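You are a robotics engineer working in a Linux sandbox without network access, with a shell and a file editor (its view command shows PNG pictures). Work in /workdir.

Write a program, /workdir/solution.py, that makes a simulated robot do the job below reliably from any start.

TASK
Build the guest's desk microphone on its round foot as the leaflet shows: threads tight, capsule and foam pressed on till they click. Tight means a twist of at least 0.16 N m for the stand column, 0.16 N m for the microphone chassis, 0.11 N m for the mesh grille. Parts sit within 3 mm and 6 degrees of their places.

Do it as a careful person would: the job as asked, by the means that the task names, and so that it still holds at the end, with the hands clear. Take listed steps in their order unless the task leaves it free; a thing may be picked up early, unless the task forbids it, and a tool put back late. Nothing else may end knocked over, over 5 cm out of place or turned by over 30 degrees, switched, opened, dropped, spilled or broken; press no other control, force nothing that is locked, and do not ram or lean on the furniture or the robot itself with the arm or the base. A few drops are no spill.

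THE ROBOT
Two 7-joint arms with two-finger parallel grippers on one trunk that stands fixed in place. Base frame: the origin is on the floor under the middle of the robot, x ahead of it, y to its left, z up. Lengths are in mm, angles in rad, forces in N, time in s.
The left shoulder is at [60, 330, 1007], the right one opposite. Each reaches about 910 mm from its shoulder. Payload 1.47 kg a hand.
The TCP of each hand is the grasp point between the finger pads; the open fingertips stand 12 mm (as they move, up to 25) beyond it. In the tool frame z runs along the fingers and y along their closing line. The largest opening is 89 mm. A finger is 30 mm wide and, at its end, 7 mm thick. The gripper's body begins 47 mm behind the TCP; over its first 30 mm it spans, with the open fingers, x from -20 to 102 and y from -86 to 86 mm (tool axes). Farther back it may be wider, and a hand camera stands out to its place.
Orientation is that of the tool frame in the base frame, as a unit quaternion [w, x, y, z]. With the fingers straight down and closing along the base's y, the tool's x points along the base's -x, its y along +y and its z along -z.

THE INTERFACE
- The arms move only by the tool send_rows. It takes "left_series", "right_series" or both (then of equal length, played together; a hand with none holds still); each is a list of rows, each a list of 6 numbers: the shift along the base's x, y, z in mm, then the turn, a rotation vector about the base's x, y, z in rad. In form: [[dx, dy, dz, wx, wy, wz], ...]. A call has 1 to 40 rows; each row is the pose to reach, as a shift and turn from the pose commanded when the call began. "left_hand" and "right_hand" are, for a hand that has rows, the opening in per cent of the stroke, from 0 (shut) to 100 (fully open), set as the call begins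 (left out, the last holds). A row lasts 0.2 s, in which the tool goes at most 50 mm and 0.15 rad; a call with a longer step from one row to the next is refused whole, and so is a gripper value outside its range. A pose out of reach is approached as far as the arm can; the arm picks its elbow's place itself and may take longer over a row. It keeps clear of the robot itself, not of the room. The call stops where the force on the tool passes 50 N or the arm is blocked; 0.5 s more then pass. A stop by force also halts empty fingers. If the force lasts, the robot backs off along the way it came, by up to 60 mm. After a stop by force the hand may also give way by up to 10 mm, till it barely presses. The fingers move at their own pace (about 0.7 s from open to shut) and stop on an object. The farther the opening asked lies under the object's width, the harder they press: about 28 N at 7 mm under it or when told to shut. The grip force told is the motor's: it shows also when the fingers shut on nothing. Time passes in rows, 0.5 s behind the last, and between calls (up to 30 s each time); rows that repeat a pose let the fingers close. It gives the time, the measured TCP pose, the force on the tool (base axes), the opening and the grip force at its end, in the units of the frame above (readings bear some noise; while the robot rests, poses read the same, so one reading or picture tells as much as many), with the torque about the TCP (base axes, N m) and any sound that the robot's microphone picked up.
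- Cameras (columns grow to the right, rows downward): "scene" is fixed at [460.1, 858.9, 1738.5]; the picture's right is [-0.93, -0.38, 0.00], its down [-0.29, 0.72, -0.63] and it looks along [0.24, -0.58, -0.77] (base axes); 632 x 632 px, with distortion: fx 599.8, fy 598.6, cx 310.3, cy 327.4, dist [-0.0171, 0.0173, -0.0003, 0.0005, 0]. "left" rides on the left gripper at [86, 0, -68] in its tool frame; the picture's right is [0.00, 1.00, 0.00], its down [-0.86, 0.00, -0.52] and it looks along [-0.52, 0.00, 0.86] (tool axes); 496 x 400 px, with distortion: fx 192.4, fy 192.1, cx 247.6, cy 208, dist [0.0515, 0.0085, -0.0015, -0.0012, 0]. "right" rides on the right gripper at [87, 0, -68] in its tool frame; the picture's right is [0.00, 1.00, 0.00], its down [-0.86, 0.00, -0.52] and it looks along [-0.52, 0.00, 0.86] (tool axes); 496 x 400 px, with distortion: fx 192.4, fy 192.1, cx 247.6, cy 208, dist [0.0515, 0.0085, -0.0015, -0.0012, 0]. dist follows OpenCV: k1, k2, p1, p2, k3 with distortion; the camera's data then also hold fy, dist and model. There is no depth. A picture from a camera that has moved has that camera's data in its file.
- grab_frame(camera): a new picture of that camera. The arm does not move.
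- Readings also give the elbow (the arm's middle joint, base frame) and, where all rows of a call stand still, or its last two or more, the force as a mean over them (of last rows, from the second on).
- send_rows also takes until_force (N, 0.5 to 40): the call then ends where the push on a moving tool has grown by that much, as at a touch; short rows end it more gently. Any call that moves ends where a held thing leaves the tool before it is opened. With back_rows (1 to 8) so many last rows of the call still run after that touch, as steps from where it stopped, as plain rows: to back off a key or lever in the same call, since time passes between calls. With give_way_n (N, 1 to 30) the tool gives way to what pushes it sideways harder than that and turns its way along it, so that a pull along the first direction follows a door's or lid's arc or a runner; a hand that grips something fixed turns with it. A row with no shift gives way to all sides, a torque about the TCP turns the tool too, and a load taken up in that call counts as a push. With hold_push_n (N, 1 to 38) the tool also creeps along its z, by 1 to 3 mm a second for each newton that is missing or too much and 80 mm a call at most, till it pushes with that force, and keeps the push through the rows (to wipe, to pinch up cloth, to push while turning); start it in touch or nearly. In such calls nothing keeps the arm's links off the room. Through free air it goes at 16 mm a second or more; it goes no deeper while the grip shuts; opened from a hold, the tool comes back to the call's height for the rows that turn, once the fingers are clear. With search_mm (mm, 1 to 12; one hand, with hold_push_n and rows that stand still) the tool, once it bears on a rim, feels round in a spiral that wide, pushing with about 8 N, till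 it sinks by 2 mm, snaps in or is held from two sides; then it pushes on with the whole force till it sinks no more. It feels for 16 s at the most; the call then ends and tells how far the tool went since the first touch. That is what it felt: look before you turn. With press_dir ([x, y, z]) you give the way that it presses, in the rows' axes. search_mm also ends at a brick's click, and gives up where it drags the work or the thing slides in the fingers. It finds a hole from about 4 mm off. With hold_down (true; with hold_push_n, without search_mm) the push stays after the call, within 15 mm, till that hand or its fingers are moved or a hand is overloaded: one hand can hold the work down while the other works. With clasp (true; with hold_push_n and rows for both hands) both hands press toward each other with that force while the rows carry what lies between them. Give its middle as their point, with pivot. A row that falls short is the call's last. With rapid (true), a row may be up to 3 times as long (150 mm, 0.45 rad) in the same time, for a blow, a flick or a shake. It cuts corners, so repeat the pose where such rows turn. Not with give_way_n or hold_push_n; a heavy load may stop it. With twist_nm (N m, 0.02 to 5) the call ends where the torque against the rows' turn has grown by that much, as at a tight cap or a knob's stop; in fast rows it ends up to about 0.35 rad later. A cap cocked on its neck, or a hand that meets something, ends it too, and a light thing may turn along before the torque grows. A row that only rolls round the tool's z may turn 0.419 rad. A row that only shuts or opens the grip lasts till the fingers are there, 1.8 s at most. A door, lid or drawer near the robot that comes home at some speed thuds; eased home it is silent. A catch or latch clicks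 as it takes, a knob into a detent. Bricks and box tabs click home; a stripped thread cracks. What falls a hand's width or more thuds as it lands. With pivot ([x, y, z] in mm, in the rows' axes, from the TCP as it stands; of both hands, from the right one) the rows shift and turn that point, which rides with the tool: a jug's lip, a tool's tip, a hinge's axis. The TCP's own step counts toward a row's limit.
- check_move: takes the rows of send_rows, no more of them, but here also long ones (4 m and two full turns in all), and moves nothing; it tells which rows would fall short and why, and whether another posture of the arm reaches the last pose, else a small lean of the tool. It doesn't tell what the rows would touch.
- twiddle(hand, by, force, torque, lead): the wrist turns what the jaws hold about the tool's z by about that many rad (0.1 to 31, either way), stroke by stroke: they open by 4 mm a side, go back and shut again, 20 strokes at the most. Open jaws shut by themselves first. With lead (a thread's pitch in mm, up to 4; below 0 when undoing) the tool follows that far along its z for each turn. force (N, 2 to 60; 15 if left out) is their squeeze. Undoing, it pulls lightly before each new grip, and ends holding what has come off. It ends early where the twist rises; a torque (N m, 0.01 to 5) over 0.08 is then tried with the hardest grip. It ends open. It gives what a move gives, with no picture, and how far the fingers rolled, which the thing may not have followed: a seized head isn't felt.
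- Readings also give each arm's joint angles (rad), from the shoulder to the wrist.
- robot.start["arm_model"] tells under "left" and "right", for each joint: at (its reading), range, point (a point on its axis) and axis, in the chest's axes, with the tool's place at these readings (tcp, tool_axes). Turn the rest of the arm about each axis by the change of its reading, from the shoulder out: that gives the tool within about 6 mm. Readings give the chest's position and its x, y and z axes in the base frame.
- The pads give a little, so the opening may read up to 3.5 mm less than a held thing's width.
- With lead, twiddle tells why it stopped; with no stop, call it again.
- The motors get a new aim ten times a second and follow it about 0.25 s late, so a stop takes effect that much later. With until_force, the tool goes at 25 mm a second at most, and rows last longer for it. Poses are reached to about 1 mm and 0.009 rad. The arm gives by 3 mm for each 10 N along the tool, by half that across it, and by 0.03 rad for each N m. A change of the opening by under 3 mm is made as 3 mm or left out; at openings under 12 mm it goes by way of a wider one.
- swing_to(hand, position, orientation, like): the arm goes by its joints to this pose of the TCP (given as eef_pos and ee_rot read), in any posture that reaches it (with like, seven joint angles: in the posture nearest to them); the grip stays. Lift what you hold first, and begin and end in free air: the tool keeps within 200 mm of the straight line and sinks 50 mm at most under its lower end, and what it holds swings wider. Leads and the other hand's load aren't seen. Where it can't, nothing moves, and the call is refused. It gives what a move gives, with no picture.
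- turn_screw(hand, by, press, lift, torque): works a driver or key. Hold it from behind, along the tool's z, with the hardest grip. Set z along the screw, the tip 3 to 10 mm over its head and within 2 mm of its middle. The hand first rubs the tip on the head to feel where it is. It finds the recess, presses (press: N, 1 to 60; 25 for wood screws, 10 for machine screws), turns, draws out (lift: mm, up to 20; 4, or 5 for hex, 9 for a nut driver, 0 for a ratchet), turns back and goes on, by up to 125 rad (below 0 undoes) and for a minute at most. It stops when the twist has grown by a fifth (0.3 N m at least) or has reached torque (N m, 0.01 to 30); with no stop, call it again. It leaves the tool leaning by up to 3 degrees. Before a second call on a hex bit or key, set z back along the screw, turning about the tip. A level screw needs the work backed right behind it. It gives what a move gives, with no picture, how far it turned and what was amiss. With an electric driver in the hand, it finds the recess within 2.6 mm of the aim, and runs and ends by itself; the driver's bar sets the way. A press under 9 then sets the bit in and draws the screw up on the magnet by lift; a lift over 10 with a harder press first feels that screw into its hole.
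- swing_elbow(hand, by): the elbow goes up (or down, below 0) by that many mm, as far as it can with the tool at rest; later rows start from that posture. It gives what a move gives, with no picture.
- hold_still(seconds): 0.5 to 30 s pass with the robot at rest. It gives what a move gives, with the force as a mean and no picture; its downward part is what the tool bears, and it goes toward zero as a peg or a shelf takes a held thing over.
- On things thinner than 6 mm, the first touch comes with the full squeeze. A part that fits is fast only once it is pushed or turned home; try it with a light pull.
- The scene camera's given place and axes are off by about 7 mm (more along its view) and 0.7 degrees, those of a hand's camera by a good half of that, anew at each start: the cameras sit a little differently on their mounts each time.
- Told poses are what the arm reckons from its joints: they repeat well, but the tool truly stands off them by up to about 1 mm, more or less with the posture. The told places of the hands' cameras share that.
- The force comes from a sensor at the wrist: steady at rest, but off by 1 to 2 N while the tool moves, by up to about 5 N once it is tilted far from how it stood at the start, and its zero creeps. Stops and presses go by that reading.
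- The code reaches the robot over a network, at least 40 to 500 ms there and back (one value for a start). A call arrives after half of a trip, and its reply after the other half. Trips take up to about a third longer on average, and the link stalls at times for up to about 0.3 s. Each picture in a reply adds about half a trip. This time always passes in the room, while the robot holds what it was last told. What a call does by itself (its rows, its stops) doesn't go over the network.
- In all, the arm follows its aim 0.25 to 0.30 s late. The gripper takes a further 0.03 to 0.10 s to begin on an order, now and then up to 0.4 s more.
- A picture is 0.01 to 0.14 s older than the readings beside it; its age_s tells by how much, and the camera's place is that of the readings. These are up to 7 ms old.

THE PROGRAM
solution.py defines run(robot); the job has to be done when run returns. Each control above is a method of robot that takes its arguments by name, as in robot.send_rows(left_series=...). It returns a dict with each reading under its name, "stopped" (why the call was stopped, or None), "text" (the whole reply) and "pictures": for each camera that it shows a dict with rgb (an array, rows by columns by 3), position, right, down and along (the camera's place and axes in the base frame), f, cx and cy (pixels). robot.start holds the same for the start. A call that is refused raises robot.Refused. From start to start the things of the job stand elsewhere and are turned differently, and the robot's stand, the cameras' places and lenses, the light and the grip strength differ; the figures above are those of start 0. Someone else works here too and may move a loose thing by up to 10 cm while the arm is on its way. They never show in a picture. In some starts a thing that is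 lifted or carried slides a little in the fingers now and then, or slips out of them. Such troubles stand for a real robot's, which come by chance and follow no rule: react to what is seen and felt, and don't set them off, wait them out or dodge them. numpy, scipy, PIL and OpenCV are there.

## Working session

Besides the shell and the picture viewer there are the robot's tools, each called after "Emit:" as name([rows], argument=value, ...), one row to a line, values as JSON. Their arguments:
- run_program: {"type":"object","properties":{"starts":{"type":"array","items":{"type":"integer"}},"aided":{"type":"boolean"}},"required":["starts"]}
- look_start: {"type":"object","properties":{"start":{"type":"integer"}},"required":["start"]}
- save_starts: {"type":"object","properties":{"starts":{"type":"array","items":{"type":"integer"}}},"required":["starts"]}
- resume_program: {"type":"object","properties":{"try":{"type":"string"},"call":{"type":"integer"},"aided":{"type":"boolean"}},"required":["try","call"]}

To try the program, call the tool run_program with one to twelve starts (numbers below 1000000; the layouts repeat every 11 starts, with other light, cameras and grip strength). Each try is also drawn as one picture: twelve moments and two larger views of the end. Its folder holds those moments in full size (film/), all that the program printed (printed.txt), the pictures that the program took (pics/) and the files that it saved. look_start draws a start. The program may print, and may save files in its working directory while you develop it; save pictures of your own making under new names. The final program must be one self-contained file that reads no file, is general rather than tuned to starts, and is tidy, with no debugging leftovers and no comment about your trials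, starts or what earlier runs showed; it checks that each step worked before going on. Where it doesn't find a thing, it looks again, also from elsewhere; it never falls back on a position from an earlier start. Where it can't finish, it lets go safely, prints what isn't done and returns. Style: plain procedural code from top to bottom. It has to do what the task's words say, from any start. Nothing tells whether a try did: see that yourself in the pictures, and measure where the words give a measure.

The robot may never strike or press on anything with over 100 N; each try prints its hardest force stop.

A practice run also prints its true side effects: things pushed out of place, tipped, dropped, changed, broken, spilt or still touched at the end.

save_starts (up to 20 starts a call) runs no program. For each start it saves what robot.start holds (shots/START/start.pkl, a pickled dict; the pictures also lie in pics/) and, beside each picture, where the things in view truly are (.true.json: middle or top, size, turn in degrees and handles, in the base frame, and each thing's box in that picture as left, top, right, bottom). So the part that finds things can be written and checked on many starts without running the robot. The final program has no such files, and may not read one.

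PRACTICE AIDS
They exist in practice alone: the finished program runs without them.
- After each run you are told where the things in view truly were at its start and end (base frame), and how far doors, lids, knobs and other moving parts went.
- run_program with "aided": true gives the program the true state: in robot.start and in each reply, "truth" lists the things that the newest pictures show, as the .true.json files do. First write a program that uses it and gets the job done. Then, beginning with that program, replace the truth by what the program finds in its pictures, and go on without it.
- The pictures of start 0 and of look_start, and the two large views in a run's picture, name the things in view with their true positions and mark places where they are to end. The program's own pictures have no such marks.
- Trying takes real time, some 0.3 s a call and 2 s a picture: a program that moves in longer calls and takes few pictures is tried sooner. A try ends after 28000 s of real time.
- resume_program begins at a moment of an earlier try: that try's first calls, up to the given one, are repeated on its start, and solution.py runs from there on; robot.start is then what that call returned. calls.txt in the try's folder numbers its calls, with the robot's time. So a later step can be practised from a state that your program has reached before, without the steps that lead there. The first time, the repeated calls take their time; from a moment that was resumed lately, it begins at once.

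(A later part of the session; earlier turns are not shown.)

Emit:
run_program(starts=[34,35,36,37,38,39,40,41,42,43,44], aided=true)

```text
start 34: the program ran to its end; ended at 739 s after 468 calls; force stops 0; side effects: none; picture: runs/019_start34/film.png
truly, at the start (base frame, mm): damper ring middle [569.0, 247.0, 759.0], turned -92.0 degrees; logo cube middle [575.0, 457.0, 772.0], turned -92.0 degrees; shock mount middle [669.0, 414.0, 775.0], turned -92.0 degrees; preamp board middle [591.0, -312.0, 781.0], turned -91.0 degrees; body sleeve middle [591.0, -212.0, 786.0], turned -91.0 degrees; pop screen middle [683.0, 236.0, 868.0], turned -92.0 degrees; stand column middle [572.0, 352.0, 795.0], turned -92.0 degrees; microphone chassis middle [593.0, -112.0, 798.0], turned -91.0 degrees; microphone capsule middle [693.0, -114.0, 769.0], turned -91.0 degrees; mesh grille middle [691.0, -214.0, 779.0], turned -91.0 degrees; foam windscreen middle [690.0, -314.0, 781.0], turned -91.0 degrees; stand parts tray middle [627.0, 355.0, 762.0], turned -92.0 degrees; microphone parts tray middle [641.0, -213.0, 758.0], turned -91.0 degrees; round stand foot middle [670.0, 50.0, 772.0], turned -90.0 degrees; guest boom swivel middle [804.0, 221.0, 847.0], turned to -0.0 degrees (shut 0.0, open 40.0); host boom swivel middle [814.0, -137.0, 847.0], turned to -0.0 degrees (shut 0.0, open 40.0)
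truly, at the end (base frame, mm): logo cube middle [666.0, 57.0, 798.0], turned -94.0 degrees; shock mount middle [667.0, 57.0, 863.0], turned -97.0 degrees; body sleeve middle [667.0, 58.0, 902.0], turned -8.0 degrees; pop screen middle [658.0, -3.0, 884.0], turned -93.0 degrees; stand column middle [667.0, 57.0, 821.0], turned -108.0 degrees; microphone chassis middle [667.0, 57.0, 894.0], turned -98.0 degrees; mesh grille middle [667.0, 57.0, 959.0], turned -107.0 degrees; foam windscreen middle [667.0, 57.0, 967.0], turned 38.0 degrees; stand parts tray middle [627.0, 356.0, 762.0], turned -92.0 degrees; microphone parts tray middle [645.0, -213.0, 758.0], turned -90.0 degrees; guest fader middle [640.0, -585.0, 788.0], slid to 60.0 (shut 0.0, open 60.0); guest boom swivel middle [804.0, 221.0, 847.0], turned to -0.0 degrees (shut 0.0, open 40.0); round stand foot middle [667.0, 57.0, 772.0], turned -93.0 degrees; binder clip middle [810.0, -240.0, 758.0], turned -70.0 degrees; memory card middle [796.0, -402.0, 751.0], turned -98.0 degrees
truly, parts that move: guest boom swivel turns from 0 (shut) to 40 (open) degrees: -0 at the start, -0 to -0 on the way, -0 at the end; host boom swivel turns from 0 (shut) to 40 (open) degrees: -0 at the start, -0 to -0 on the way, -0 at the end; guest fader slides from 0 (shut) to 60 (open) mm: 60 at the start, 60 to 60 on the way, 60 at the end; guest mute button slides from 0 (shut) to 2 (open) mm: -0 at the start, -0 to -0 on the way, -0 at the end; guest gain knob turns from 0 (shut) to 270 (open) degrees: 135 at the start, 135 to 135 on the way, 135 at the end; host fader slides from 0 (shut) to 60 (open) mm: 60 at the start, 60 to 60 on the way, 60 at the end; dial turns from 0 (shut) to 355 (open) degrees: 0 at the start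, 0 to 0 on the way, 0 at the end
The board: it slipped out of the fingers.
The foam: it slipped out of the fingers.
The microphone is built.

start 35: the program ran to its end; ended at 747 s after 452 calls; force stops 2, the hardest at 58 N; side effects: host boom turret is still touched; picture: runs/019_start35/film.png
truly, at the start (base frame, mm): damper ring middle [534.0, 164.0, 759.0], turned -85.0 degrees; logo cube middle [516.0, 373.0, 772.0], turned -85.0 degrees; shock mount middle [614.0, 341.0, 775.0], turned -85.0 degrees; preamp board middle [524.0, -373.0, 781.0], turned -94.0 degrees; body sleeve middle [530.0, -274.0, 786.0], turned -94.0 degrees; pop screen middle [649.0, 166.0, 868.0], turned -85.0 degrees; stand column middle [525.0, 269.0, 795.0], turned -85.0 degrees; microphone chassis middle [538.0, -174.0, 798.0], turned -94.0 degrees; microphone capsule middle [638.0, -182.0, 769.0], turned -94.0 degrees; mesh grille middle [630.0, -281.0, 779.0], turned -94.0 degrees; foam windscreen middle [622.0, -381.0, 781.0], turned -94.0 degrees; microphone parts tray middle [580.0, -277.0, 758.0], turned -94.0 degrees; stand parts tray middle [579.0, 278.0, 762.0], turned -85.0 degrees; host boom swivel middle [764.0, -187.0, 847.0], turned to -0.0 degrees (shut 0.0, open 40.0); binder clip middle [760.0, -290.0, 758.0], turned -70.0 degrees; guest boom swivel middle [754.0, 171.0, 847.0], turned to -0.0 degrees (shut 0.0, open 40.0)
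truly, at the end (base frame, mm): damper ring middle [621.0, 1.0, 775.0], turned -26.0 degrees; logo cube middle [621.0, 1.0, 798.0], turned -90.0 degrees; shock mount middle [621.0, 2.0, 863.0], turned -14.0 degrees; body sleeve middle [621.0, 2.0, 902.0], turned -19.0 degrees; pop screen middle [636.0, 177.0, 780.0], turned -79.0 degrees; stand column middle [621.0, 1.0, 821.0], turned -19.0 degrees; microphone chassis middle [621.0, 1.0, 894.0], turned -16.0 degrees; foam windscreen middle [621.0, 1.0, 967.0], turned -16.0 degrees; host boom swivel middle [764.0, -187.0, 847.0], turned to -0.0 degrees (shut 0.0, open 40.0); microphone parts tray middle [579.0, -282.0, 758.0], turned -92.0 degrees; binder clip middle [760.0, -290.0, 758.0], turned -70.0 degrees; round stand foot middle [621.0, 1.0, 772.0], turned -90.0 degrees; index card middle [780.0, 0.0, 750.0], its own corners [[739.0, 61.0, 750.0], [745.0, -66.0, 750.0], [821.0, -62.0, 750.0], [815.0, 65.0, 750.0]], 100% lying open; guest boom swivel middle [754.0, 171.0, 847.0], turned to -0.0 degrees (shut 0.0, open 40.0); stand parts tray middle [579.0, 278.0, 762.0], turned -85.0 degrees; host boom arm middle [1016.0, -205.0, 939.0], turned to 0.0 degrees (shut 0.0, open 45.0)
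truly, parts that move: host boom swivel turns from 0 (shut) to 40 (open) degrees: -0 at the start, -0 to -0 on the way, -0 at the end; guest boom swivel turns from 0 (shut) to 40 (open) degrees: -0 at the start, -0 to -0 on the way, -0 at the end; dial turns from 0 (shut) to 355 (open) degrees: 0 at the start, 0 to 0 on the way, 0 at the end; guest fader slides from 0 (shut) to 60 (open) mm: 60 at the start, 60 to 60 on the way, 60 at the end; guest mute button slides from 0 (shut) to 2 (open) mm: -0 at the start, -0 to -0 on the way, -0 at the end; host boom arm turns from 0 (shut) to 45 (open) degrees: 0 at the start, 0 to 0 on the way, 0 at the end
The screen: stopped in row 8 (right hand): the force on the tool passed its limit at 58 N (the readings are from after the stop); the commanded pose is now the measured one.
The screen: stopped in row 2 (right hand): the force on the tool passed its limit at 56 N (the readings are from after the stop); the commanded pose is now the measured one.
Stopped: the screen is not to be seen standing. Not fitted: screen.

start 36: the program ran to its end; ended at 694 s after 419 calls; force stops 0; side effects: none; picture: runs/019_start36/film.png
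truly, at the start (base frame, mm): damper ring middle [576.0, 193.0, 759.0], turned -94.0 degrees; logo cube middle [592.0, 402.0, 772.0], turned -94.0 degrees; shock mount middle [684.0, 355.0, 775.0], turned -94.0 degrees; preamp board middle [579.0, -397.0, 781.0], turned -84.0 degrees; body sleeve middle [566.0, -298.0, 786.0], turned -84.0 degrees; pop screen middle [690.0, 177.0, 868.0], turned -94.0 degrees; stand column middle [584.0, 298.0, 795.0], turned -94.0 degrees; microphone chassis middle [556.0, -198.0, 798.0], turned -84.0 degrees; microphone capsule middle [655.0, -188.0, 769.0], turned -84.0 degrees; mesh grille middle [666.0, -287.0, 779.0], turned -84.0 degrees; foam windscreen middle [676.0, -386.0, 781.0], turned -84.0 degrees; music fader middle [580.0, -735.0, 788.0], slid to 0.0 (shut 0.0, open 60.0); stand parts tray middle [639.0, 298.0, 762.0], turned -94.0 degrees; guest fader middle [640.0, -635.0, 788.0], slid to 60.0 (shut 0.0, open 60.0); round stand foot middle [670.0, 0.0, 772.0], turned -90.0 degrees; host fader middle [640.0, -685.0, 788.0], slid to 60.0 (shut 0.0, open 60.0)
truly, at the end (base frame, mm): logo cube middle [665.0, 2.0, 798.0], turned -90.0 degrees; shock mount middle [664.0, 3.0, 863.0], turned -90.0 degrees; body sleeve middle [665.0, 3.0, 902.0], turned -17.0 degrees; pop screen middle [670.0, -57.0, 884.0], turned -90.0 degrees; stand column middle [665.0, 3.0, 821.0], turned -105.0 degrees; microphone chassis middle [665.0, 3.0, 894.0], turned -93.0 degrees; foam windscreen middle [665.0, 3.0, 967.0], turned -87.0 degrees; microphone parts tray middle [617.0, -292.0, 758.0], turned -84.0 degrees; stand parts tray middle [639.0, 298.0, 762.0], turned -94.0 degrees; guest fader middle [640.0, -635.0, 788.0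], slid to 60.0 (shut 0.0, open 60.0); guest boom swivel middle [804.0, 171.0, 847.0], turned to -0.0 degrees (shut 0.0, open 40.0); host boom swivel middle [814.0, -187.0, 847.0], turned to -0.0 degrees (shut 0.0, open 40.0); dial middle [680.0, 630.0, 798.0], turned to 0.0 degrees (shut 0.0, open 355.0); binder clip middle [810.0, -290.0, 758.0], turned -70.0 degrees; guest mute button middle [672.0, -635.0, 783.0], slid to -0.0 (shut 0.0, open 2.0)
truly, parts that move: music fader slides from 0 (shut) to 60 (open) mm: 0 at the start, 0 to 0 on the way, 0 at the end; guest fader slides from 0 (shut) to 60 (open) mm: 60 at the start, 60 to 60 on the way, 60 at the end; host fader slides from 0 (shut) to 60 (open) mm: 60 at the start, 60 to 60 on the way, 60 at the end; dial turns from 0 (shut) to 355 (open) degrees: 0 at the start, 0 to 0 on the way, 0 at the end; guest boom swivel turns from 0 (shut) to 40 (open) degrees: -0 at the start, -0 to -0 on the way, -0 at the end; guest mute button slides from 0 (shut) to 2 (open) mm: -0 at the start, -0 to -0 on the way, -0 at the end; host boom swivel turns from 0 (shut) to 40 (open) degrees: -0 at the start, -0 to -0 on the way, -0 at the end; guest gain knob turns from 0 (shut) to 270 (open) degrees: 135 at the start, 135 to 135 on the way, 135 at the end
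The microphone is built.

start 37: the program ran to its end; ended at 703 s after 439 calls; force stops 0; side effects: none; picture: runs/019_start37/film.png
truly, at the start (base frame, mm): damper ring middle [635.0, 113.0, 759.0], turned -89.0 degrees; logo cube middle [633.0, 323.0, 772.0], turned -89.0 degrees; shock mount middle [728.0, 284.0, 775.0], turned -89.0 degrees; preamp board middle [611.0, -454.0, 781.0], turned -88.0 degrees; body sleeve middle [606.0, -354.0, 786.0], turned -88.0 degrees; pop screen middle [750.0, 107.0, 868.0], turned -89.0 degrees; stand column middle [634.0, 218.0, 795.0], turned -89.0 degrees; microphone chassis middle [603.0, -254.0, 798.0], turned -88.0 degrees; microphone capsule middle [703.0, -251.0, 769.0], turned -88.0 degrees; mesh grille middle [706.0, -351.0, 779.0], turned -88.0 degrees; foam windscreen middle [709.0, -451.0, 781.0], turned -88.0 degrees; stand parts tray middle [689.0, 224.0, 762.0], turned -89.0 degrees; round stand foot middle [720.0, -50.0, 772.0], turned -90.0 degrees
truly, at the end (base frame, mm): logo cube middle [628.0, -49.0, 798.0], turned -89.0 degrees; shock mount middle [628.0, -48.0, 863.0], turned -89.0 degrees; preamp board middle [628.0, -49.0, 903.0], turned -93.0 degrees; body sleeve middle [628.0, -49.0, 902.0], turned -27.0 degrees; pop screen middle [750.0, 108.0, 868.0], turned -89.0 degrees; stand column middle [628.0, -49.0, 821.0], turned -128.0 degrees; microphone chassis middle [628.0, -49.0, 894.0], turned -92.0 degrees; microphone capsule middle [704.0, -251.0, 769.0], turned -88.0 degrees; mesh grille middle [708.0, -351.0, 779.0], turned -88.0 degrees; foam windscreen middle [711.0, -451.0, 781.0], turned -88.0 degrees; round stand foot middle [628.0, -49.0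, 772.0], turned -115.0 degrees; stand parts tray middle [689.0, 224.0, 762.0], turned -89.0 degrees; host boom swivel middle [864.0, -237.0, 847.0], turned to -0.0 degrees (shut 0.0, open 40.0); guest boom swivel middle [854.0, 121.0, 847.0], turned to -0.0 degrees (shut 0.0, open 40.0); microphone parts tray middle [658.0, -352.0, 758.0], turned -88.0 degrees; index card middle [880.0, -50.0, 750.0], its own corners [[839.0, 11.0, 750.0], [845.0, -116.0, 750.0], [921.0, -112.0, 750.0], [915.0, 15.0, 750.0]], 100% lying open
truly, parts that move: dial turns from 0 (shut) to 355 (open) degrees: 0 at the start, 0 to 0 on the way, 0 at the end; host boom swivel turns from 0 (shut) to 40 (open) degrees: -0 at the start, -0 to -0 on the way, -0 at the end; guest boom swivel turns from 0 (shut) to 40 (open) degrees: -0 at the start, -0 to -0 on the way, -0 at the end; guest fader slides from 0 (shut) to 60 (open) mm: 60 at the start, 60 to 60 on the way, 60 at the end; guest mute button slides from 0 (shut) to 2 (open) mm: -0 at the start, -0 to -0 on the way, -0 at the end
The capsule: it does not stay in one place.
The capsule: it does not stay in one place.
The capsule: it does not stay in one place.
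The capsule: it does not stay in one place.
The capsule: it does not stay in one place.
Stopped: the capsule could not be fitted. Not fitted: capsule, grille, foam, screen.

start 38: the program ran to its end; ended at 668 s after 410 calls; force stops 0; side effects: none; picture: runs/019_start38/film.png
truly, at the start (base frame, mm): damper ring middle [614.0, 232.0, 759.0], turned -88.0 degrees; logo cube middle [607.0, 442.0, 772.0], turned -88.0 degrees; shock mount middle [703.0, 405.0, 775.0], turned -88.0 degrees; preamp board middle [634.0, -333.0, 781.0], turned -93.0 degrees; body sleeve middle [638.0, -233.0, 786.0], turned -93.0 degrees; pop screen middle [729.0, 229.0, 868.0], turned -88.0 degrees; stand column middle [610.0, 337.0, 795.0], turned -88.0 degrees; microphone chassis middle [643.0, -134.0, 798.0], turned -93.0 degrees; microphone capsule middle [743.0, -139.0, 769.0], turned -93.0 degrees; mesh grille middle [738.0, -239.0, 779.0], turned -93.0 degrees; foam windscreen middle [732.0, -339.0, 781.0], turned -93.0 degrees; music fader middle [630.0, -685.0, 788.0], slid to 0.0 (shut 0.0, open 60.0); host fader middle [690.0, -635.0, 788.0], slid to 60.0 (shut 0.0, open 60.0); guest fader middle [690.0, -585.0, 788.0], slid to 60.0 (shut 0.0, open 60.0); host mute button middle [722.0, -635.0, 783.0], slid to -0.0 (shut 0.0, open 2.0); jingle button middle [722.0, -685.0, 783.0], slid to -0.0 (shut 0.0, open 2.0)
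truly, at the end (base frame, mm): logo cube middle [716.0, 47.0, 798.0], turned -90.0 degrees; shock mount middle [716.0, 46.0, 863.0], turned -87.0 degrees; body sleeve middle [716.0, 48.0, 902.0], turned -93.0 degrees; pop screen middle [716.0, -10.0, 884.0], turned -90.0 degrees; stand column middle [716.0, 47.0, 821.0], turned -108.0 degrees; microphone chassis middle [716.0, 47.0, 894.0], turned -90.0 degrees; mesh grille middle [716.0, 47.0, 959.0], turned -103.0 degrees; foam windscreen middle [716.0, 47.0, 967.0], turned -92.0 degrees; stand parts tray middle [665.0, 344.0, 762.0], turned -88.0 degrees; microphone parts tray middle [689.0, -236.0, 758.0], turned -93.0 degrees; guest fader middle [690.0, -585.0, 788.0], slid to 60.0 (shut 0.0, open 60.0); guest mute button middle [722.0, -585.0, 783.0], slid to -0.0 (shut 0.0, open 2.0)
truly, parts that move: music fader slides from 0 (shut) to 60 (open) mm: 0 at the start, 0 to 0 on the way, 0 at the end; host fader slides from 0 (shut) to 60 (open) mm: 60 at the start, 60 to 60 on the way, 60 at the end; guest fader slides from 0 (shut) to 60 (open) mm: 60 at the start, 60 to 60 on the way, 60 at the end; host mute button slides from 0 (shut) to 2 (open) mm: -0 at the start, -0 to -0 on the way, -0 at the end; jingle button slides from 0 (shut) to 2 (open) mm: -0 at the start, -0 to -0 on the way, -0 at the end; guest mute button slides from 0 (shut) to 2 (open) mm: -0 at the start, -0 to -0 on the way, -0 at the end; guest boom swivel turns from 0 (shut) to 40 (open) degrees: -0 at the start, -0 to -0 on the way, -0 at the end; host boom swivel turns from 0 (shut) to 40 (open) degrees: -0 at the start, -0 to -0 on the way, -0 at the end
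The microphone is built.

start 39: the program ran to its end; ended at 521 s after 304 calls; force stops 0; side effects: none; picture: runs/019_start39/film.png
truly, at the start (base frame, mm): damper ring middle [570.0, 209.0, 759.0], turned -86.0 degrees; logo cube middle [555.0, 419.0, 772.0], turned -86.0 degrees; shock mount middle [653.0, 386.0, 775.0], turned -86.0 degrees; preamp board middle [563.0, -330.0, 781.0], turned -88.0 degrees; body sleeve middle [558.0, -230.0, 786.0], turned -88.0 degrees; pop screen middle [685.0, 211.0, 868.0], turned -86.0 degrees; stand column middle [563.0, 314.0, 795.0], turned -86.0 degrees; microphone chassis middle [554.0, -130.0, 798.0], turned -88.0 degrees; microphone capsule middle [654.0, -126.0, 769.0], turned -88.0 degrees; mesh grille middle [658.0, -226.0, 779.0], turned -88.0 degrees; foam windscreen middle [662.0, -326.0, 781.0], turned -88.0 degrees; microphone parts tray middle [608.0, -228.0, 758.0], turned -88.0 degrees; stand parts tray middle [617.0, 323.0, 762.0], turned -86.0 degrees; round stand foot middle [670.0, 50.0, 772.0], turned -90.0 degrees; guest boom swivel middle [804.0, 221.0, 847.0], turned to -0.0 degrees (shut 0.0, open 40.0); host boom swivel middle [814.0, -137.0, 847.0], turned to -0.0 degrees (shut 0.0, open 40.0)
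truly, at the end (base frame, mm): logo cube middle [579.0, 54.0, 798.0], turned -91.0 degrees; shock mount middle [579.0, 54.0, 863.0], turned -88.0 degrees; preamp board middle [563.0, -330.0, 781.0], turned -88.0 degrees; body sleeve middle [558.0, -230.0, 786.0], turned -88.0 degrees; pop screen middle [685.0, 211.0, 868.0], turned -86.0 degrees; stand column middle [578.0, 54.0, 821.0], turned -94.0 degrees; microphone chassis middle [554.0, -130.0, 798.0], turned -88.0 degrees; microphone capsule middle [654.0, -126.0, 769.0], turned -88.0 degrees; mesh grille middle [658.0, -226.0, 779.0], turned -88.0 degrees; foam windscreen middle [662.0, -326.0, 781.0], turned -88.0 degrees; round stand foot middle [578.0, 54.0, 772.0], turned -90.0 degrees; stand parts tray middle [617.0, 323.0, 762.0], turned -86.0 degrees; host boom swivel middle [814.0, -137.0, 847.0], turned to -0.0 degrees (shut 0.0, open 40.0); microphone parts tray middle [608.0, -228.0, 758.0], turned -88.0 degrees; binder clip middle [810.0, -240.0, 758.0], turned -70.0 degrees; index card middle [830.0, 50.0, 750.0], its own corners [[789.0, 111.0, 750.0], [795.0, -16.0, 750.0], [871.0, -12.0, 750.0], [865.0, 115.0, 750.0]], 100% lying open
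truly, parts that move: guest boom swivel turns from 0 (shut) to 40 (open) degrees: -0 at the start, -0 to -0 on the way, -0 at the end; host boom swivel turns from 0 (shut) to 40 (open) degrees: -0 at the start, -0 to -0 on the way, -0 at the end; dial turns from 0 (shut) to 355 (open) degrees: 0 at the start, 0 to 0 on the way, 0 at the end; guest fader slides from 0 (shut) to 60 (open) mm: 60 at the start, 60 to 60 on the way, 60 at the end; guest mute button slides from 0 (shut) to 2 (open) mm: -0 at the start, -0 to -0 on the way, -0 at the end; host fader slides from 0 (shut) to 60 (open) mm: 60 at the start, 60 to 60 on the way, 60 at the end
The chassis: it does not stay in one place.
The chassis: it does not stay in one place.
The chassis: it does not stay in one place.
The chassis: it does not stay in one place.
The chassis: it does not stay in one place.
Stopped: the chassis could not be fitted. Not fitted: chassis, board, sleeve, capsule, grille, foam, screen.

start 40: the program ran to its end; ended at 726 s after 437 calls; force stops 0; side effects: none; picture: runs/019_start40/film.png
truly, at the start (base frame, mm): damper ring middle [506.0, 204.0, 759.0], turned -91.0 degrees; logo cube middle [508.0, 414.0, 772.0], turned -91.0 degrees; shock mount middle [602.0, 373.0, 775.0], turned -91.0 degrees; preamp board middle [508.0, -350.0, 781.0], turned -96.0 degrees; body sleeve middle [517.0, -250.0, 786.0], turned -96.0 degrees; pop screen middle [620.0, 196.0, 868.0], turned -91.0 degrees; stand column middle [507.0, 309.0, 795.0], turned -91.0 degrees; microphone chassis middle [527.0, -151.0, 798.0], turned -96.0 degrees; microphone capsule middle [627.0, -161.0, 769.0], turned -96.0 degrees; mesh grille middle [616.0, -260.0, 779.0],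 turned -96.0 degrees; foam windscreen middle [606.0, -360.0, 781.0], turned -96.0 degrees; guest boom swivel middle [754.0, 221.0, 847.0], turned to -0.0 degrees (shut 0.0, open 40.0); stand parts tray middle [562.0, 313.0, 762.0], turned -91.0 degrees; sticky notes middle [780.0, 335.0, 755.0], turned -84.0 degrees; highlighter middle [752.0, 469.0, 758.0], turned 8.0 degrees; round stand foot middle [620.0, 50.0, 772.0], turned -90.0 degrees
truly, at the end (base frame, mm): logo cube middle [621.0, 46.0, 798.0], turned -94.0 degrees; shock mount middle [622.0, 46.0, 863.0], turned -97.0 degrees; body sleeve middle [622.0, 46.0, 902.0], turned -10.0 degrees; pop screen middle [623.0, -13.0, 884.0], turned -93.0 degrees; stand column middle [622.0, 47.0, 821.0], turned -115.0 degrees; microphone chassis middle [622.0, 47.0, 894.0], turned -100.0 degrees; foam windscreen middle [622.0, 47.0, 967.0], turned -95.0 degrees; stand parts tray middle [562.0, 313.0, 762.0], turned -91.0 degrees; microphone parts tray middle [568.0, -255.0, 758.0], turned -96.0 degrees; guest fader middle [590.0, -585.0, 788.0], slid to 60.0 (shut 0.0, open 60.0); guest boom swivel middle [754.0, 221.0, 847.0], turned to -0.0 degrees (shut 0.0, open 40.0); guest mute button middle [622.0, -585.0, 783.0], slid to -0.0 (shut 0.0, open 2.0); host fader middle [590.0, -635.0, 788.0], slid to 60.0 (shut 0.0, open 60.0); binder clip middle [760.0, -240.0, 758.0], turned -70.0 degrees; memory card middle [746.0, -402.0, 751.0], turned -98.0 degrees; memory card middle [741.0, -447.0, 751.0], turned -78.0 degrees
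truly, parts that move: guest boom swivel turns from 0 (shut) to 40 (open) degrees: -0 at the start, -0 to -0 on the way, -0 at the end; guest fader slides from 0 (shut) to 60 (open) mm: 60 at the start, 60 to 60 on the way, 60 at the end; guest mute button slides from 0 (shut) to 2 (open) mm: -0 at the start, -0 to -0 on the way, -0 at the end; guest gain knob turns from 0 (shut) to 270 (open) degrees: 135 at the start, 135 to 135 on the way, 135 at the end; host boom swivel turns from 0 (shut) to 40 (open) degrees: -0 at the start, -0 to -0 on the way, -0 at the end; dial turns from 0 (shut) to 355 (open) degrees: 0 at the start, 0 to 0 on the way, 0 at the end; host fader slides from 0 (shut) to 60 (open) mm: 60 at the start, 60 to 60 on the way, 60 at the end
The microphone is built.

start 41: the program ran to its end; ended at 681 s after 425 calls; force stops 0; side effects: none; picture: runs/019_start41/film.png
truly, at the start (base frame, mm): damper ring middle [570.0, 240.0, 759.0], turned -95.0 degrees; logo cube middle [589.0, 449.0, 772.0], turned -95.0 degrees; shock mount middle [680.0, 400.0, 775.0], turned -95.0 degrees; preamp board middle [576.0, -337.0, 781.0], turned -85.0 degrees; body sleeve middle [565.0, -238.0, 786.0], turned -85.0 degrees; pop screen middle [684.0, 222.0, 868.0], turned -95.0 degrees; stand column middle [579.0, 344.0, 795.0], turned -95.0 degrees; microphone chassis middle [556.0, -138.0, 798.0], turned -85.0 degrees; microphone capsule middle [656.0, -129.0, 769.0], turned -85.0 degrees; mesh grille middle [665.0, -229.0, 779.0], turned -85.0 degrees; foam windscreen middle [674.0, -328.0, 781.0], turned -85.0 degrees; microphone parts tray middle [615.0, -233.0, 758.0], turned -85.0 degrees; round stand foot middle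 [670.0, 50.0, 772.0], turned -90.0 degrees; stand parts tray middle [635.0, 344.0, 762.0], turned -95.0 degrees; host boom swivel middle [814.0, -137.0, 847.0], turned to -0.0 degrees (shut 0.0, open 40.0)
truly, at the end (base frame, mm): logo cube middle [587.0, 49.0, 798.0], turned -92.0 degrees; shock mount middle [587.0, 48.0, 863.0], turned -96.0 degrees; preamp board middle [587.0, 48.0, 903.0], turned -96.0 degrees; body sleeve middle [587.0, 48.0, 902.0], turned -3.0 degrees; pop screen middle [684.0, 223.0, 868.0], turned -95.0 degrees; stand column middle [587.0, 48.0, 821.0], turned -110.0 degrees; microphone chassis middle [587.0, 48.0, 894.0], turned -96.0 degrees; microphone capsule middle [656.0, -129.0, 769.0], turned -84.0 degrees; mesh grille middle [666.0, -228.0, 779.0], turned -84.0 degrees; foam windscreen middle [677.0, -327.0, 781.0], turned -84.0 degrees; round stand foot middle [587.0, 48.0, 772.0], turned -91.0 degrees; host boom swivel middle [814.0, -137.0, 847.0], turned to -0.0 degrees (shut 0.0, open 40.0); stand parts tray middle [635.0, 344.0, 762.0], turned -95.0 degrees; microphone parts tray middle [617.0, -233.0, 758.0], turned -84.0 degrees; binder clip middle [810.0, -240.0, 758.0], turned -70.0 degrees; index card middle [830.0, 50.0, 750.0], its own corners [[789.0, 111.0, 750.0], [795.0, -16.0, 750.0], [871.0, -12.0, 750.0], [865.0, 115.0, 750.0]], 100% lying open
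truly, parts that move: host boom swivel turns from 0 (shut) to 40 (open) degrees: -0 at the start, -0 to -0 on the way, -0 at the end; guest boom swivel turns from 0 (shut) to 40 (open) degrees: -0 at the start, -0 to -0 on the way, -0 at the end; guest fader slides from 0 (shut) to 60 (open) mm: 60 at the start, 60 to 60 on the way, 60 at the end; guest mute button slides from 0 (shut) to 2 (open) mm: -0 at the start, -0 to -0 on the way, -0 at the end; host fader slides from 0 (shut) to 60 (open) mm: 60 at the start, 60 to 60 on the way, 60 at the end; dial turns from 0 (shut) to 355 (open) degrees: 0 at the start, 0 to 0 on the way, 0 at the end
The capsule: it does not stay in one place.
The capsule: it does not stay in one place.
The capsule: it does not stay in one place.
The capsule: it does not stay in one place.
The capsule: it does not stay in one place.
Stopped: the capsule could not be fitted. Not fitted: capsule, grille, foam, screen.

start 42: the program ran to its end; ended at 592 s after 411 calls; force stops 0; side effects: none; picture: runs/019_start42/film.png
truly, at the start (base frame, mm): damper ring middle [563.0, 117.0, 759.0], turned -94.0 degrees; logo cube middle [579.0, 326.0, 772.0], turned -94.0 degrees; shock mount middle [670.0, 279.0, 775.0], turned -94.0 degrees; preamp board middle [563.0, -419.0, 781.0], turned -88.0 degrees; body sleeve middle [559.0, -319.0, 786.0], turned -88.0 degrees; pop screen middle [677.0, 101.0, 868.0], turned -94.0 degrees; stand column middle [571.0, 222.0, 795.0], turned -94.0 degrees; microphone chassis middle [556.0, -219.0, 798.0], turned -88.0 degrees; microphone capsule middle [656.0, -216.0, 769.0], turned -88.0 degrees; mesh grille middle [659.0, -316.0, 779.0], turned -88.0 degrees; foam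 windscreen middle [662.0, -416.0, 781.0], turned -88.0 degrees; microphone parts tray middle [609.0, -317.0, 758.0], turned -88.0 degrees; stand parts tray middle [626.0, 223.0, 762.0], turned -94.0 degrees
truly, at the end (base frame, mm): logo cube middle [630.0, -47.0, 798.0], turned -91.0 degrees; shock mount middle [630.0, -47.0, 863.0], turned -89.0 degrees; preamp board middle [630.0, -48.0, 903.0], turned -93.0 degrees; body sleeve middle [630.0, -47.0, 902.0], turned -28.0 degrees; pop screen middle [677.0, 102.0, 868.0], turned -94.0 degrees; stand column middle [630.0, -47.0, 821.0], turned -106.0 degrees; microphone chassis middle [630.0, -47.0, 894.0], turned -93.0 degrees; microphone capsule middle [656.0, -216.0, 769.0], turned -88.0 degrees; mesh grille middle [659.0, -316.0, 779.0], turned -88.0 degrees; foam windscreen middle [662.0, -416.0, 781.0], turned -88.0 degrees; round stand foot middle [630.0, -47.0, 772.0], turned -90.0 degrees; stand parts tray middle [626.0, 223.0, 762.0], turned -94.0 degrees; host boom swivel middle [814.0, -237.0, 847.0], turned to -0.0 degrees (shut 0.0, open 40.0); guest boom swivel middle [804.0, 121.0, 847.0], turned to -0.0 degrees (shut 0.0, open 40.0); microphone parts tray middle [609.0, -317.0, 758.0], turned -88.0 degrees; index card middle [830.0, -50.0, 750.0], its own corners [[789.0, 11.0, 750.0], [795.0, -116.0, 750.0], [871.0, -112.0, 750.0], [865.0, 15.0, 750.0]], 100% lying open
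truly, parts that move: dial turns from 0 (shut) to 355 (open) degrees: 0 at the start, 0 to 0 on the way, 0 at the end; host boom swivel turns from 0 (shut) to 40 (open) degrees: -0 at the start, -0 to -0 on the way, -0 at the end; guest fader slides from 0 (shut) to 60 (open) mm: 60 at the start, 60 to 60 on the way, 60 at the end; guest boom swivel turns from 0 (shut) to 40 (open) degrees: -0 at the start, -0 to -0 on the way, -0 at the end; guest mute button slides from 0 (shut) to 2 (open) mm: -0 at the start, -0 to -0 on the way, -0 at the end
The capsule: it does not stay in one place.
The capsule: it does not stay in one place.
The capsule: it does not stay in one place.
The capsule: it does not stay in one place.
The capsule: it does not stay in one place.
Stopped: the capsule could not be fitted. Not fitted: capsule, grille, foam, screen.

start 43: the program ran to its end; ended at 694 s after 436 calls; force stops 0; side effects: none; picture: runs/019_start43/film.png
truly, at the start (base frame, mm): damper ring middle [612.0, 182.0, 759.0], turned -85.0 degrees; logo cube middle [596.0, 391.0, 772.0], turned -85.0 degrees; shock mount middle [694.0, 359.0, 775.0], turned -85.0 degrees; preamp board middle [629.0, -396.0, 781.0], turned -88.0 degrees; body sleeve middle [623.0, -296.0, 786.0], turned -88.0 degrees; pop screen middle [728.0, 184.0, 868.0], turned -85.0 degrees; stand column middle [604.0, 287.0, 795.0], turned -85.0 degrees; microphone chassis middle [618.0, -196.0, 798.0], turned -88.0 degrees; microphone capsule middle [718.0, -192.0, 769.0], turned -88.0 degrees; mesh grille middle [723.0, -291.0, 779.0], turned -88.0 degrees; foam windscreen middle [727.0, -391.0, 781.0], turned -88.0 degrees; microphone parts tray middle [673.0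, -294.0, 758.0], turned -88.0 degrees; host boom swivel middle [864.0, -187.0, 847.0], turned to -0.0 degrees (shut 0.0, open 40.0); round stand foot middle [720.0, 0.0, 772.0], turned -90.0 degrees
truly, at the end (base frame, mm): logo cube middle [714.0, 6.0, 798.0], turned -89.0 degrees; shock mount middle [714.0, 5.0, 863.0], turned -92.0 degrees; body sleeve middle [714.0, 5.0, 902.0], turned -23.0 degrees; pop screen middle [714.0, -50.0, 884.0], turned -90.0 degrees; stand column middle [715.0, 5.0, 821.0], turned -102.0 degrees; microphone chassis middle [715.0, 5.0, 894.0], turned -95.0 degrees; mesh grille middle [715.0, 5.0, 959.0], turned 10.0 degrees; foam windscreen middle [715.0, 5.0, 967.0], turned 36.0 degrees; stand parts tray middle [659.0, 296.0, 762.0], turned -85.0 degrees; microphone parts tray middle [674.0, -294.0, 758.0], turned -87.0 degrees
truly, parts that move: host boom swivel turns from 0 (shut) to 40 (open) degrees: -0 at the start, -0 to -0 on the way, -0 at the end; dial turns from 0 (shut) to 355 (open) degrees: 0 at the start, 0 to 0 on the way, 0 at the end; guest fader slides from 0 (shut) to 60 (open) mm: 60 at the start, 60 to 60 on the way, 60 at the end; guest mute button slides from 0 (shut) to 2 (open) mm: -0 at the start, -0 to -0 on the way, -0 at the end; guest boom swivel turns from 0 (shut) to 40 (open) degrees: -0 at the start, -0 to -0 on the way, -0 at the end; host fader slides from 0 (shut) to 60 (open) mm: 60 at the start, 60 to 60 on the way, 60 at the end
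The chassis: it slipped out of the fingers.
The microphone is built.

start 44: the program ran to its end; ended at 772 s after 485 calls; force stops 0; side effects: none; picture: runs/019_start44/film.png
truly, at the start (base frame, mm): damper ring middle [583.0, 150.0, 759.0], turned -87.0 degrees; logo cube middle [572.0, 360.0, 772.0], turned -87.0 degrees; shock mount middle [669.0, 325.0, 775.0], turned -87.0 degrees; preamp board middle [580.0, -376.0, 781.0], turned -95.0 degrees; body sleeve middle [587.0, -276.0, 786.0], turned -95.0 degrees; pop screen middle [698.0, 149.0, 868.0], turned -87.0 degrees; stand column middle [577.0, 255.0, 795.0], turned -87.0 degrees; microphone chassis middle [596.0, -177.0, 798.0], turned -95.0 degrees; microphone capsule middle [695.0, -185.0, 769.0], turned -95.0 degrees; mesh grille middle [687.0, -285.0, 779.0], turned -95.0 degrees; foam windscreen middle [679.0, -384.0, 781.0], turned -95.0 degrees; music fader middle [580.0, -735.0, 788.0], slid to 0.0 (shut 0.0, open 60.0); stand parts tray middle [632.0, 263.0, 762.0], turned -87.0 degrees; guest fader middle [640.0, -635.0, 788.0], slid to 60.0 (shut 0.0, open 60.0); host fader middle [640.0, -685.0, 788.0], slid to 60.0 (shut 0.0, open 60.0); guest mute button middle [672.0, -635.0, 783.0], slid to -0.0 (shut 0.0, open 2.0)
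truly, at the end (base frame, mm): logo cube middle [664.0, 2.0, 798.0], turned -90.0 degrees; shock mount middle [664.0, 2.0, 863.0], turned -95.0 degrees; body sleeve middle [663.0, 1.0, 902.0], turned -95.0 degrees; pop screen middle [664.0, -63.0, 884.0], turned -90.0 degrees; stand column middle [664.0, 1.0, 821.0], turned -97.0 degrees; microphone chassis middle [664.0, 1.0, 894.0], turned -97.0 degrees; foam windscreen middle [664.0, 1.0, 967.0], turned -82.0 degrees; microphone parts tray middle [638.0, -281.0, 758.0], turned -95.0 degrees; stand parts tray middle [632.0, 265.0, 762.0], turned -87.0 degrees; guest boom swivel middle [804.0, 171.0, 847.0], turned to -0.0 degrees (shut 0.0, open 40.0); host boom swivel middle [814.0, -187.0, 847.0], turned to -0.0 degrees (shut 0.0, open 40.0); dial middle [680.0, 630.0, 798.0], turned to 0.0 degrees (shut 0.0, open 355.0); binder clip middle [810.0, -290.0, 758.0], turned -70.0 degrees
truly, parts that move: music fader slides from 0 (shut) to 60 (open) mm: 0 at the start, 0 to 0 on the way, 0 at the end; guest fader slides from 0 (shut) to 60 (open) mm: 60 at the start, 60 to 60 on the way, 60 at the end; host fader slides from 0 (shut) to 60 (open) mm: 60 at the start, 60 to 60 on the way, 60 at the end; guest mute button slides from 0 (shut) to 2 (open) mm: -0 at the start, -0 to -0 on the way, -0 at the end; dial turns from 0 (shut) to 355 (open) degrees: 0 at the start, 0 to 0 on the way, 0 at the end; host boom swivel turns from 0 (shut) to 40 (open) degrees: -0 at the start, -0 to -0 on the way, -0 at the end; guest boom swivel turns from 0 (shut) to 40 (open) degrees: -0 at the start, -0 to -0 on the way, -0 at the end; guest gain knob turns from 0 (shut) to 270 (open) degrees: 135 at the start, 135 to 135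 on the way, 135 at the end
The microphone is built.
```

```bash
cd /workdir; cat > w/sm.sh <<'E'
for d in /workdir/runs/$1*; do echo "--- $(basename $d)"; grep -E "BAD|TROUBLE|Traceback|Error|NOTE" $d/log.txt | cut -c1-150 | awk '{k=$3 $4 $5 $6; if (c[k]++<2) print}'; grep -E "^ *[0-9]+ +[0-9]+ end" $d/log.txt | sed 's/ t0>/>/g; s/ 0 0 / /g; s/[<>]//g; s/\(ring\|sleeve\|capsule\|grille\|foam\)\([^y]*\) y-\?[0-9]*/\1\2/g'; done
E
sh w/sm.sh 019
```

```text
--- 019_start34
  21    32 find board [4, 5, 6, 7] 0.1 [-0.   1.  -0.   4.1] BAD
 237   386 TROUBLE board it slipped out of the fingers <board 11 -366 z754 y-91 t4>
 252   409 find board [45] 0.26 [ 3.5 -1.1 -0.1 -6. ] BAD
 389   604 TROUBLE foam it slipped out of the fingers <foam 112 -366 z754 y-90 t0>
 468   738 end foot 667 57 z750 y-93 ring z770 column z780 y-108 cube -1 0 z780 y-94 mount z842 y-97 chassis z850 y-98 board -1 1 z876 y-98 sleeve 0 1 z870 capsule z932 grille z934 foam z940 screen -9 -60 z768 y-93 t3 cpu 95
--- 019_start35
  21    31 find board [4, 5, 6, 7] 0.09 [ 2.2 -4.4 -0.1 -2.9] BAD
 394   626 TROUBLE screen stopped in row 8 (right hand): the force on the tool passed its limit at 58 N (the readings are from after the stop); the co
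 420   676 TROUBLE screen stopped in row 2 (right hand): the force on the tool passed its limit at 56 N (the readings are from after the stop); the co
 436   697 find screen [71, 72, 73, 74] 0.04 [-101.6  -23.6   88.    34.5] BAD
 436   697 find screen [71, 72, 73, 74] 0.05 [-101.8  -23.9   88.    34.3] BAD
 444   722 find screen [75, 76, 77, 78] 0.09 [-103.5  -21.    88.    87.3] BAD
 444   722 find screen [75, 76, 77, 78] 0.09 [-103.5  -20.9   88.    87.2] BAD
 452   747 find screen [79, 80, 81, 82] 0.08 [-40.2 -12.6  88.   -2.1] BAD
 452   747 find screen [79, 80, 81, 82] 0.09 [-41.6  -7.7  88.   -2.4] BAD
 452   747 end foot 621 1 z750 y-90 ring z770 column z780 y-19 cube z780 y-90 mount 0 1 z842 y-14 chassis z850 y-16 board 1 0 z876 y-16 sleeve 0 1 z870 capsule z932 grille z934 foam z940 screen 15 176 z724 y-79 t81 cpu 143
--- 019_start36
 273   461 find capsule [47] 0.14 [ 3.6 -6.2 -0.   0. ] BAD
 301   497 find grille [51] 0.32 [ 0.9 -3.6 -0.1  0. ] BAD
 419   694 end foot 665 3 z750 y-90 ring z770 column z780 y-105 cube 0 -1 z780 y-90 mount -1 0 z842 y-90 chassis z850 y-93 board -1 0 z876 y-93 sleeve z870 capsule z932 grille z934 foam z940 screen 5 -60 z768 y-90 t3 cpu 86
--- 019_start37
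 310   533 TROUBLE capsule it does not stay in one place <capsule 76 -202 z754 y-88 t0>
 339   570 TROUBLE capsule it does not stay in one place <capsule 76 -202 z754 y-88 t0>
 439   702 end foot 628 -49 z750 y-115 ring -1 0 z770 column z780 y-128 cube z780 y-89 mount 0 1 z842 y-89 chassis z850 y-92 board z876 y-93 sleeve z870 capsule 76 -202 z754 grille 80 -302 z754 foam 83 -402 z754 screen 122 157 z754 y-89 t2 cpu 102
--- 019_start38
 410   668 end foot 716 47 z750 y-90 ring 0 -1 z770 column z780 y-108 cube z780 y-90 mount 0 -1 z842 y-87 chassis z850 y-90 board -1 -1 z876 y-90 sleeve 0 1 z870 capsule z932 grille z934 foam z940 screen 0 -57 z770 y-90 t2 cpu 94
--- 019_start39
 163   280 find chassis [35, 36] 0.44 [-4.   0.8 -0.2 -0. ] BAD
 167   287 find chassis [37, 38] 0.41 [-3.8  0.3 -0.2 -0.4] BAD
 169   291 find chassis [39] 0.41 [-3.1  0.1 -0.1 -1.2] BAD
 171   294 find chassis [39, 40] 0.42 [-4.3  0.8 -0.3 -1.4] BAD
 175   301 find chassis [41, 42] 0.42 [-3.9  0.3 -0.2 -1.1] BAD
 175   301 TROUBLE chassis it does not stay in one place <chassis -24 -184 z754 y-88 t0>
 190   328 find chassis [47] 0.45 [-3.2 -0.9 -0.1 -0.6] BAD
 192   331 find chassis [47, 48] 0.48 [-3.9 -0.3 -0.4 -1.8] BAD
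 194   335 find chassis [49] 0.43 [-3.  -0.7 -0.1 -1.2] BAD
 196   338 find chassis [49, 50] 0.44 [-4.4  0.1 -0.4 -1.6] BAD
 198   342 find chassis [51] 0.45 [-3.  -0.8 -0.1 -0.1] BAD
 200   344 find chassis [51, 52] 0.47 [-4.  -0.3 -0.4 -0.9] BAD
 204   351 find chassis [53, 54] 0.44 [-4.3  0.3 -0.4 -2.3] BAD
 204   351 TROUBLE chassis it does not stay in one place <chassis -24 -184 z754 y-88 t0>
 219   379 find chassis [59] 0.44 [-3.4 -0.9 -0.1  0.2] BAD
 221   382 find chassis [59, 60] 0.49 [-4.  -0.4 -0.5 -0.9] BAD
 223   386 find chassis [61] 0.47 [-3.2 -0.7 -0.1 -1. ] BAD
 225   388 find chassis [61, 62] 0.48 [-4.  -0.2 -0.4 -1.5] BAD
 229   395 find chassis [63, 64] 0.47 [-3.9  0.1 -0.5 -1.7] BAD
 233   401 find chassis [65, 66] 0.48 [-3.5 -0.3 -0.4 -0.8] BAD
 250   433 find chassis [71, 72] 0.47 [-3.8 -0.1 -0.4 -0.6] BAD
 252   438 find chassis [73] 0.41 [-3.  -0.4 -0.1 -1.4] BAD
 254   441 find chassis [73, 74] 0.43 [-4.2  0.5 -0.5 -1.8] BAD
 258   447 find chassis [75, 76] 0.44 [-4.2  0.1 -0.3 -1.7] BAD
 262   454 find chassis [77, 78] 0.45 [-3.9 -0.1 -0.4 -1.6] BAD
 277   481 find chassis [83] 0.41 [-3.  -0.9 -0.1 -1.5] BAD
 279   484 find chassis [83, 84] 0.44 [-4.1 -0.  -0.4 -2.4] BAD
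 283   490 find chassis [85, 86] 0.47 [-3.7 -0.3 -0.4 -1.3] BAD
 287   496 find chassis [87, 88] 0.45 [-3.9 -0.  -0.4 -2.3] BAD
 291   502 find chassis [89, 90] 0.46 [-3.8  0.  -0.3 -1. ] BAD
 304   520 end foot 578 54 z750 y-90 ring 0 -1 z770 column z780 y-94 cube 1 0 z780 y-91 mount 1 0 z842 y-88 chassis -24 -184 z754 y-88 board -15 -384 z754 y-88 t3 sleeve -20 -284 z754 capsule 76 -180 z754 grille 80 -280 z754 foam 84 -380 z754 screen 107 157 z754 y-86 t2 cpu 188
--- 019_start40
 437   726 end foot 622 47 z750 y-93 ring 0 -1 z770 column z780 y-115 cube -1 -1 z780 y-94 mount 0 -1 z842 y-97 chassis z850 y-100 board -1 -1 z876 y-100 sleeve 0 -1 z870 capsule z932 grille z934 foam z940 screen 1 -60 z768 y-93 t3 cpu 90
--- 019_start41
 248   437 find board [41] 0.28 [ 1.5  3.4 -0.1  3.1] BAD
 296   509 TROUBLE capsule it does not stay in one place <capsule 69 -177 z754 y-84 t0>
 325   546 TROUBLE capsule it does not stay in one place <capsule 69 -177 z754 y-84 t0>
 425   680 end foot 587 48 z750 y-91 ring 1 0 z770 column z780 y-110 cube 0 1 z780 y-92 mount z842 y-96 chassis z850 y-96 board z876 y-96 sleeve z870 capsule 69 -177 z754 grille 79 -276 z754 foam 90 -375 z754 screen 97 175 z754 y-95 t2 cpu 102
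--- 019_start42
 282   447 TROUBLE capsule it does not stay in one place <capsule 26 -169 z754 y-88 t0>
 311   479 TROUBLE capsule it does not stay in one place <capsule 26 -169 z754 y-88 t0>
 411   592 end foot 630 -47 z750 y-90 ring z770 column z780 y-106 cube z780 y-91 mount z842 y-89 chassis z850 y-93 board 0 -1 z876 y-93 sleeve z870 capsule 26 -169 z754 grille 29 -269 z754 foam 32 -369 z754 screen 47 149 z754 y-94 t2 cpu 105
--- 019_start43
 177   294 TROUBLE chassis it slipped out of the fingers <chassis 7 -199 z754 y-88 t0>
 436   694 end foot 715 5 z750 y-90 ring -1 0 z770 column z780 y-102 cube -1 1 z780 y-89 mount -1 0 z842 y-92 chassis z850 y-95 board -1 0 z876 y-95 sleeve -1 0 z870 capsule z932 grille z934 foam z940 screen -1 -55 z770 y-90 t3 cpu 101
--- 019_start44
 485   772 end foot 664 1 z750 y-90 ring z770 column z780 y-97 cube 0 1 z780 y-90 mount 0 1 z842 y-95 chassis z850 y-97 board -1 0 z876 y-97 sleeve -1 0 z870 capsule z932 grille z934 foam z940 screen 0 -64 z770 y-90 t2 cpu 98
```

```bash
cd /workdir; sh -c "for s in 34 36 38 40 43 44; do echo -- \$s; sed -n '/===== screen/,\$p' runs/019_start\$s/log.txt | grep -A5 -B1 lowered | grep -v ' work ' | sed 's/ q \[[^]]*\]//; s/\[.stopped.*//' | cut -c12-140; done"
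```

```text
-- 34
   . fit_screen/lower/nudge l 8 [563.1  -4.6 987.4] F [-0.2  0.8  0.5] -0.03 w 8.8 <screen -4 -60 z770 y-95 t1>  
lowered [ 0.3 -1.3  3.2] <screen -4 -60 z770 y-95 t1> True
   . fit_screen/let_go/grip l 1 [563.7  -3.6 987.3] F [-0.1  0.6 -0.1] -0.03 w 16.8 <screen -4 -60 z770 y-94 t0>  
   . fit_screen/nudge l 4 [ 537.    -1.6 1041. ] F [ 0.1  0.3 -0.3] -0.02 w 16.8 <screen -4 -60 z770 y-94 t0>  
seated 81 [ 3.4 22.8 15.2] <screen -4 -60 z770 y-94 t0> True
   . withdraw/travel/move l 9 [ 429.9  330.4 1000.1] F [-0.7 -0.4 -0.4] 0.02 w 16.8 <screen -4 -60 z770 y-94 t0>  
-- 36
   . fit_screen/lower/nudge l 8 [602.3 -59.8 988.2] F [-0.4  0.1  1.2] -0.03 w 8.8 <screen -1 -60 z770 y-90 t0>  
lowered [ 0.1 -0.5  3.2] <screen -1 -60 z770 y-90 t0> True
   . fit_screen/let_go/grip l 1 [602.2 -58.5 987.9] F [-0.5  0.1  0.7] -0.02 w 16.8 <screen -1 -58 z770 y-90 t1>  
   . fit_screen/nudge l 5 [ 576.1  -60.1 1042.4] F [-0.6  0.3  0.7] -0.05 w 16.8 <screen -1 -61 z770 y-90 t1>  
seated 65 [ 2.4 11.2 21.1] <screen -1 -61 z770 y-90 t1> True
   . withdraw/travel/move l 11 [429.8 330.8 999.6] F [-0.5  0.4  0.5] -0.01 w 16.8 <screen -1 -61 z770 y-90 t1>  
-- 38
   . fit_screen/lower/nudge l 8 [574.7 -15.6 994.9] F [0.  0.5 1.2] 0.0 w 9.2 <screen 0 -59 z770 y-90 t1>  
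lowered [-0.1 -0.3  2.9] <screen 0 -59 z770 y-90 t1> True
   . fit_screen/let_go/grip l 1 [574.6 -15.6 994.9] F [0.2 0.4 0.9] 0.01 w 16.7 <screen -1 -58 z770 y-90 t1>  
   . fit_screen/nudge l 5 [ 547.5  -15.1 1048.2] F [0.1 0.4 0.3] 0.02 w 16.7 <screen -1 -58 z770 y-90 t1>  
seated 66 [ 4.  -5.7 16. ] <screen -1 -58 z770 y-90 t1> True
   . withdraw/travel/move l 10 [ 430.2  330.4 1000.3] F [0.1 0.  0.5] 0.02 w 16.7 <screen -1 -58 z770 y-90 t1>  
-- 40
   . fit_screen/lower/nudge l 7 [569.9 -12.9 991.9] F [-0.4 -0.2 -0.6] 0.0 w 9.3 <screen -5 -59 z770 y-94 t0>  
lowered [ 0.4 -0.7  3.3] <screen -5 -59 z770 y-94 t0> True
   . fit_screen/let_go/grip l 1 [569.9 -12.8 991.8] F [-0.4  0.1 -1.1] 0.0 w 16.8 <screen -5 -59 z770 y-94 t0>  
   . fit_screen/nudge l 5 [ 542.9  -10.3 1045.7] F [-0.4  0.1 -1.2] 0.01 w 16.8 <screen -5 -59 z770 y-94 t0>  
seated 67 [ 3.2  5.7 17.8] <screen -5 -59 z770 y-94 t0> True
   . withdraw/travel/move l 10 [430.4 329.2 999.6] F [ 0.   0.1 -0.9] 0.0 w 16.8 <screen -5 -59 z770 y-94 t0>  
-- 43
   . fit_screen/lower/nudge l 8 [597.1 -54.7 992.4] F [-0.1 -0.5  1.3] 0.07 w 8.7 <screen -1 -59 z770 y-90 t0>  
lowered [ 0.3 -0.8  1.9] <screen -1 -59 z770 y-90 t0> True
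   . fit_screen/let_go/grip l 1 [597.  -54.8 992.3] F [-0.1 -0.7  0.5] 0.08 w 16.8 <screen 0 -57 z770 y-90 t1>  
   . fit_screen/nudge l 4 [ 570.4  -54.2 1045.6] F [ 0.  -0.7  0.5] 0.07 w 16.8 <screen 0 -56 z770 y-90 t2>  
seated 72 [ 4.8 -2.9 21.6] <screen 0 -56 z770 y-90 t2> True
   . withdraw/travel/move l 11 [430.4 329.7 999.7] F [-0.4 -0.3  0.5] 0.04 w 16.8 <screen 0 -56 z770 y-90 t2>  
-- 44
   . fit_screen/lower/nudge l 8 [609.4 -66.1 987.7] F [-0.5  0.2 -0.1] -0.05 w 9.2 <screen 0 -60 z770 y-90 t1>  
lowered [-0.3 -1.   3.3] <screen 0 -60 z770 y-90 t1> True
   . fit_screen/let_go/grip l 1 [609.4 -66.1 987.6] F [-0.3  0.2 -0.8] -0.03 w 16.6 <screen 0 -63 z770 y-90 t2>  
   . fit_screen/nudge l 5 [ 583.  -65. 1041.] F [ 0.1  0.7 -1. ] -0.06 w 16.6 <screen 0 -62 z770 y-91 t1>  
seated 69 [ 2.4 19.9 18.3] <screen 0 -62 z770 y-91 t1> True
   . withdraw/travel/move l 11 [430.1 329.  999.7] F [ 0.1  0.6 -1. ] -0.02 w 16.6 <screen 0 -62 z770 y-91 t1>  
```

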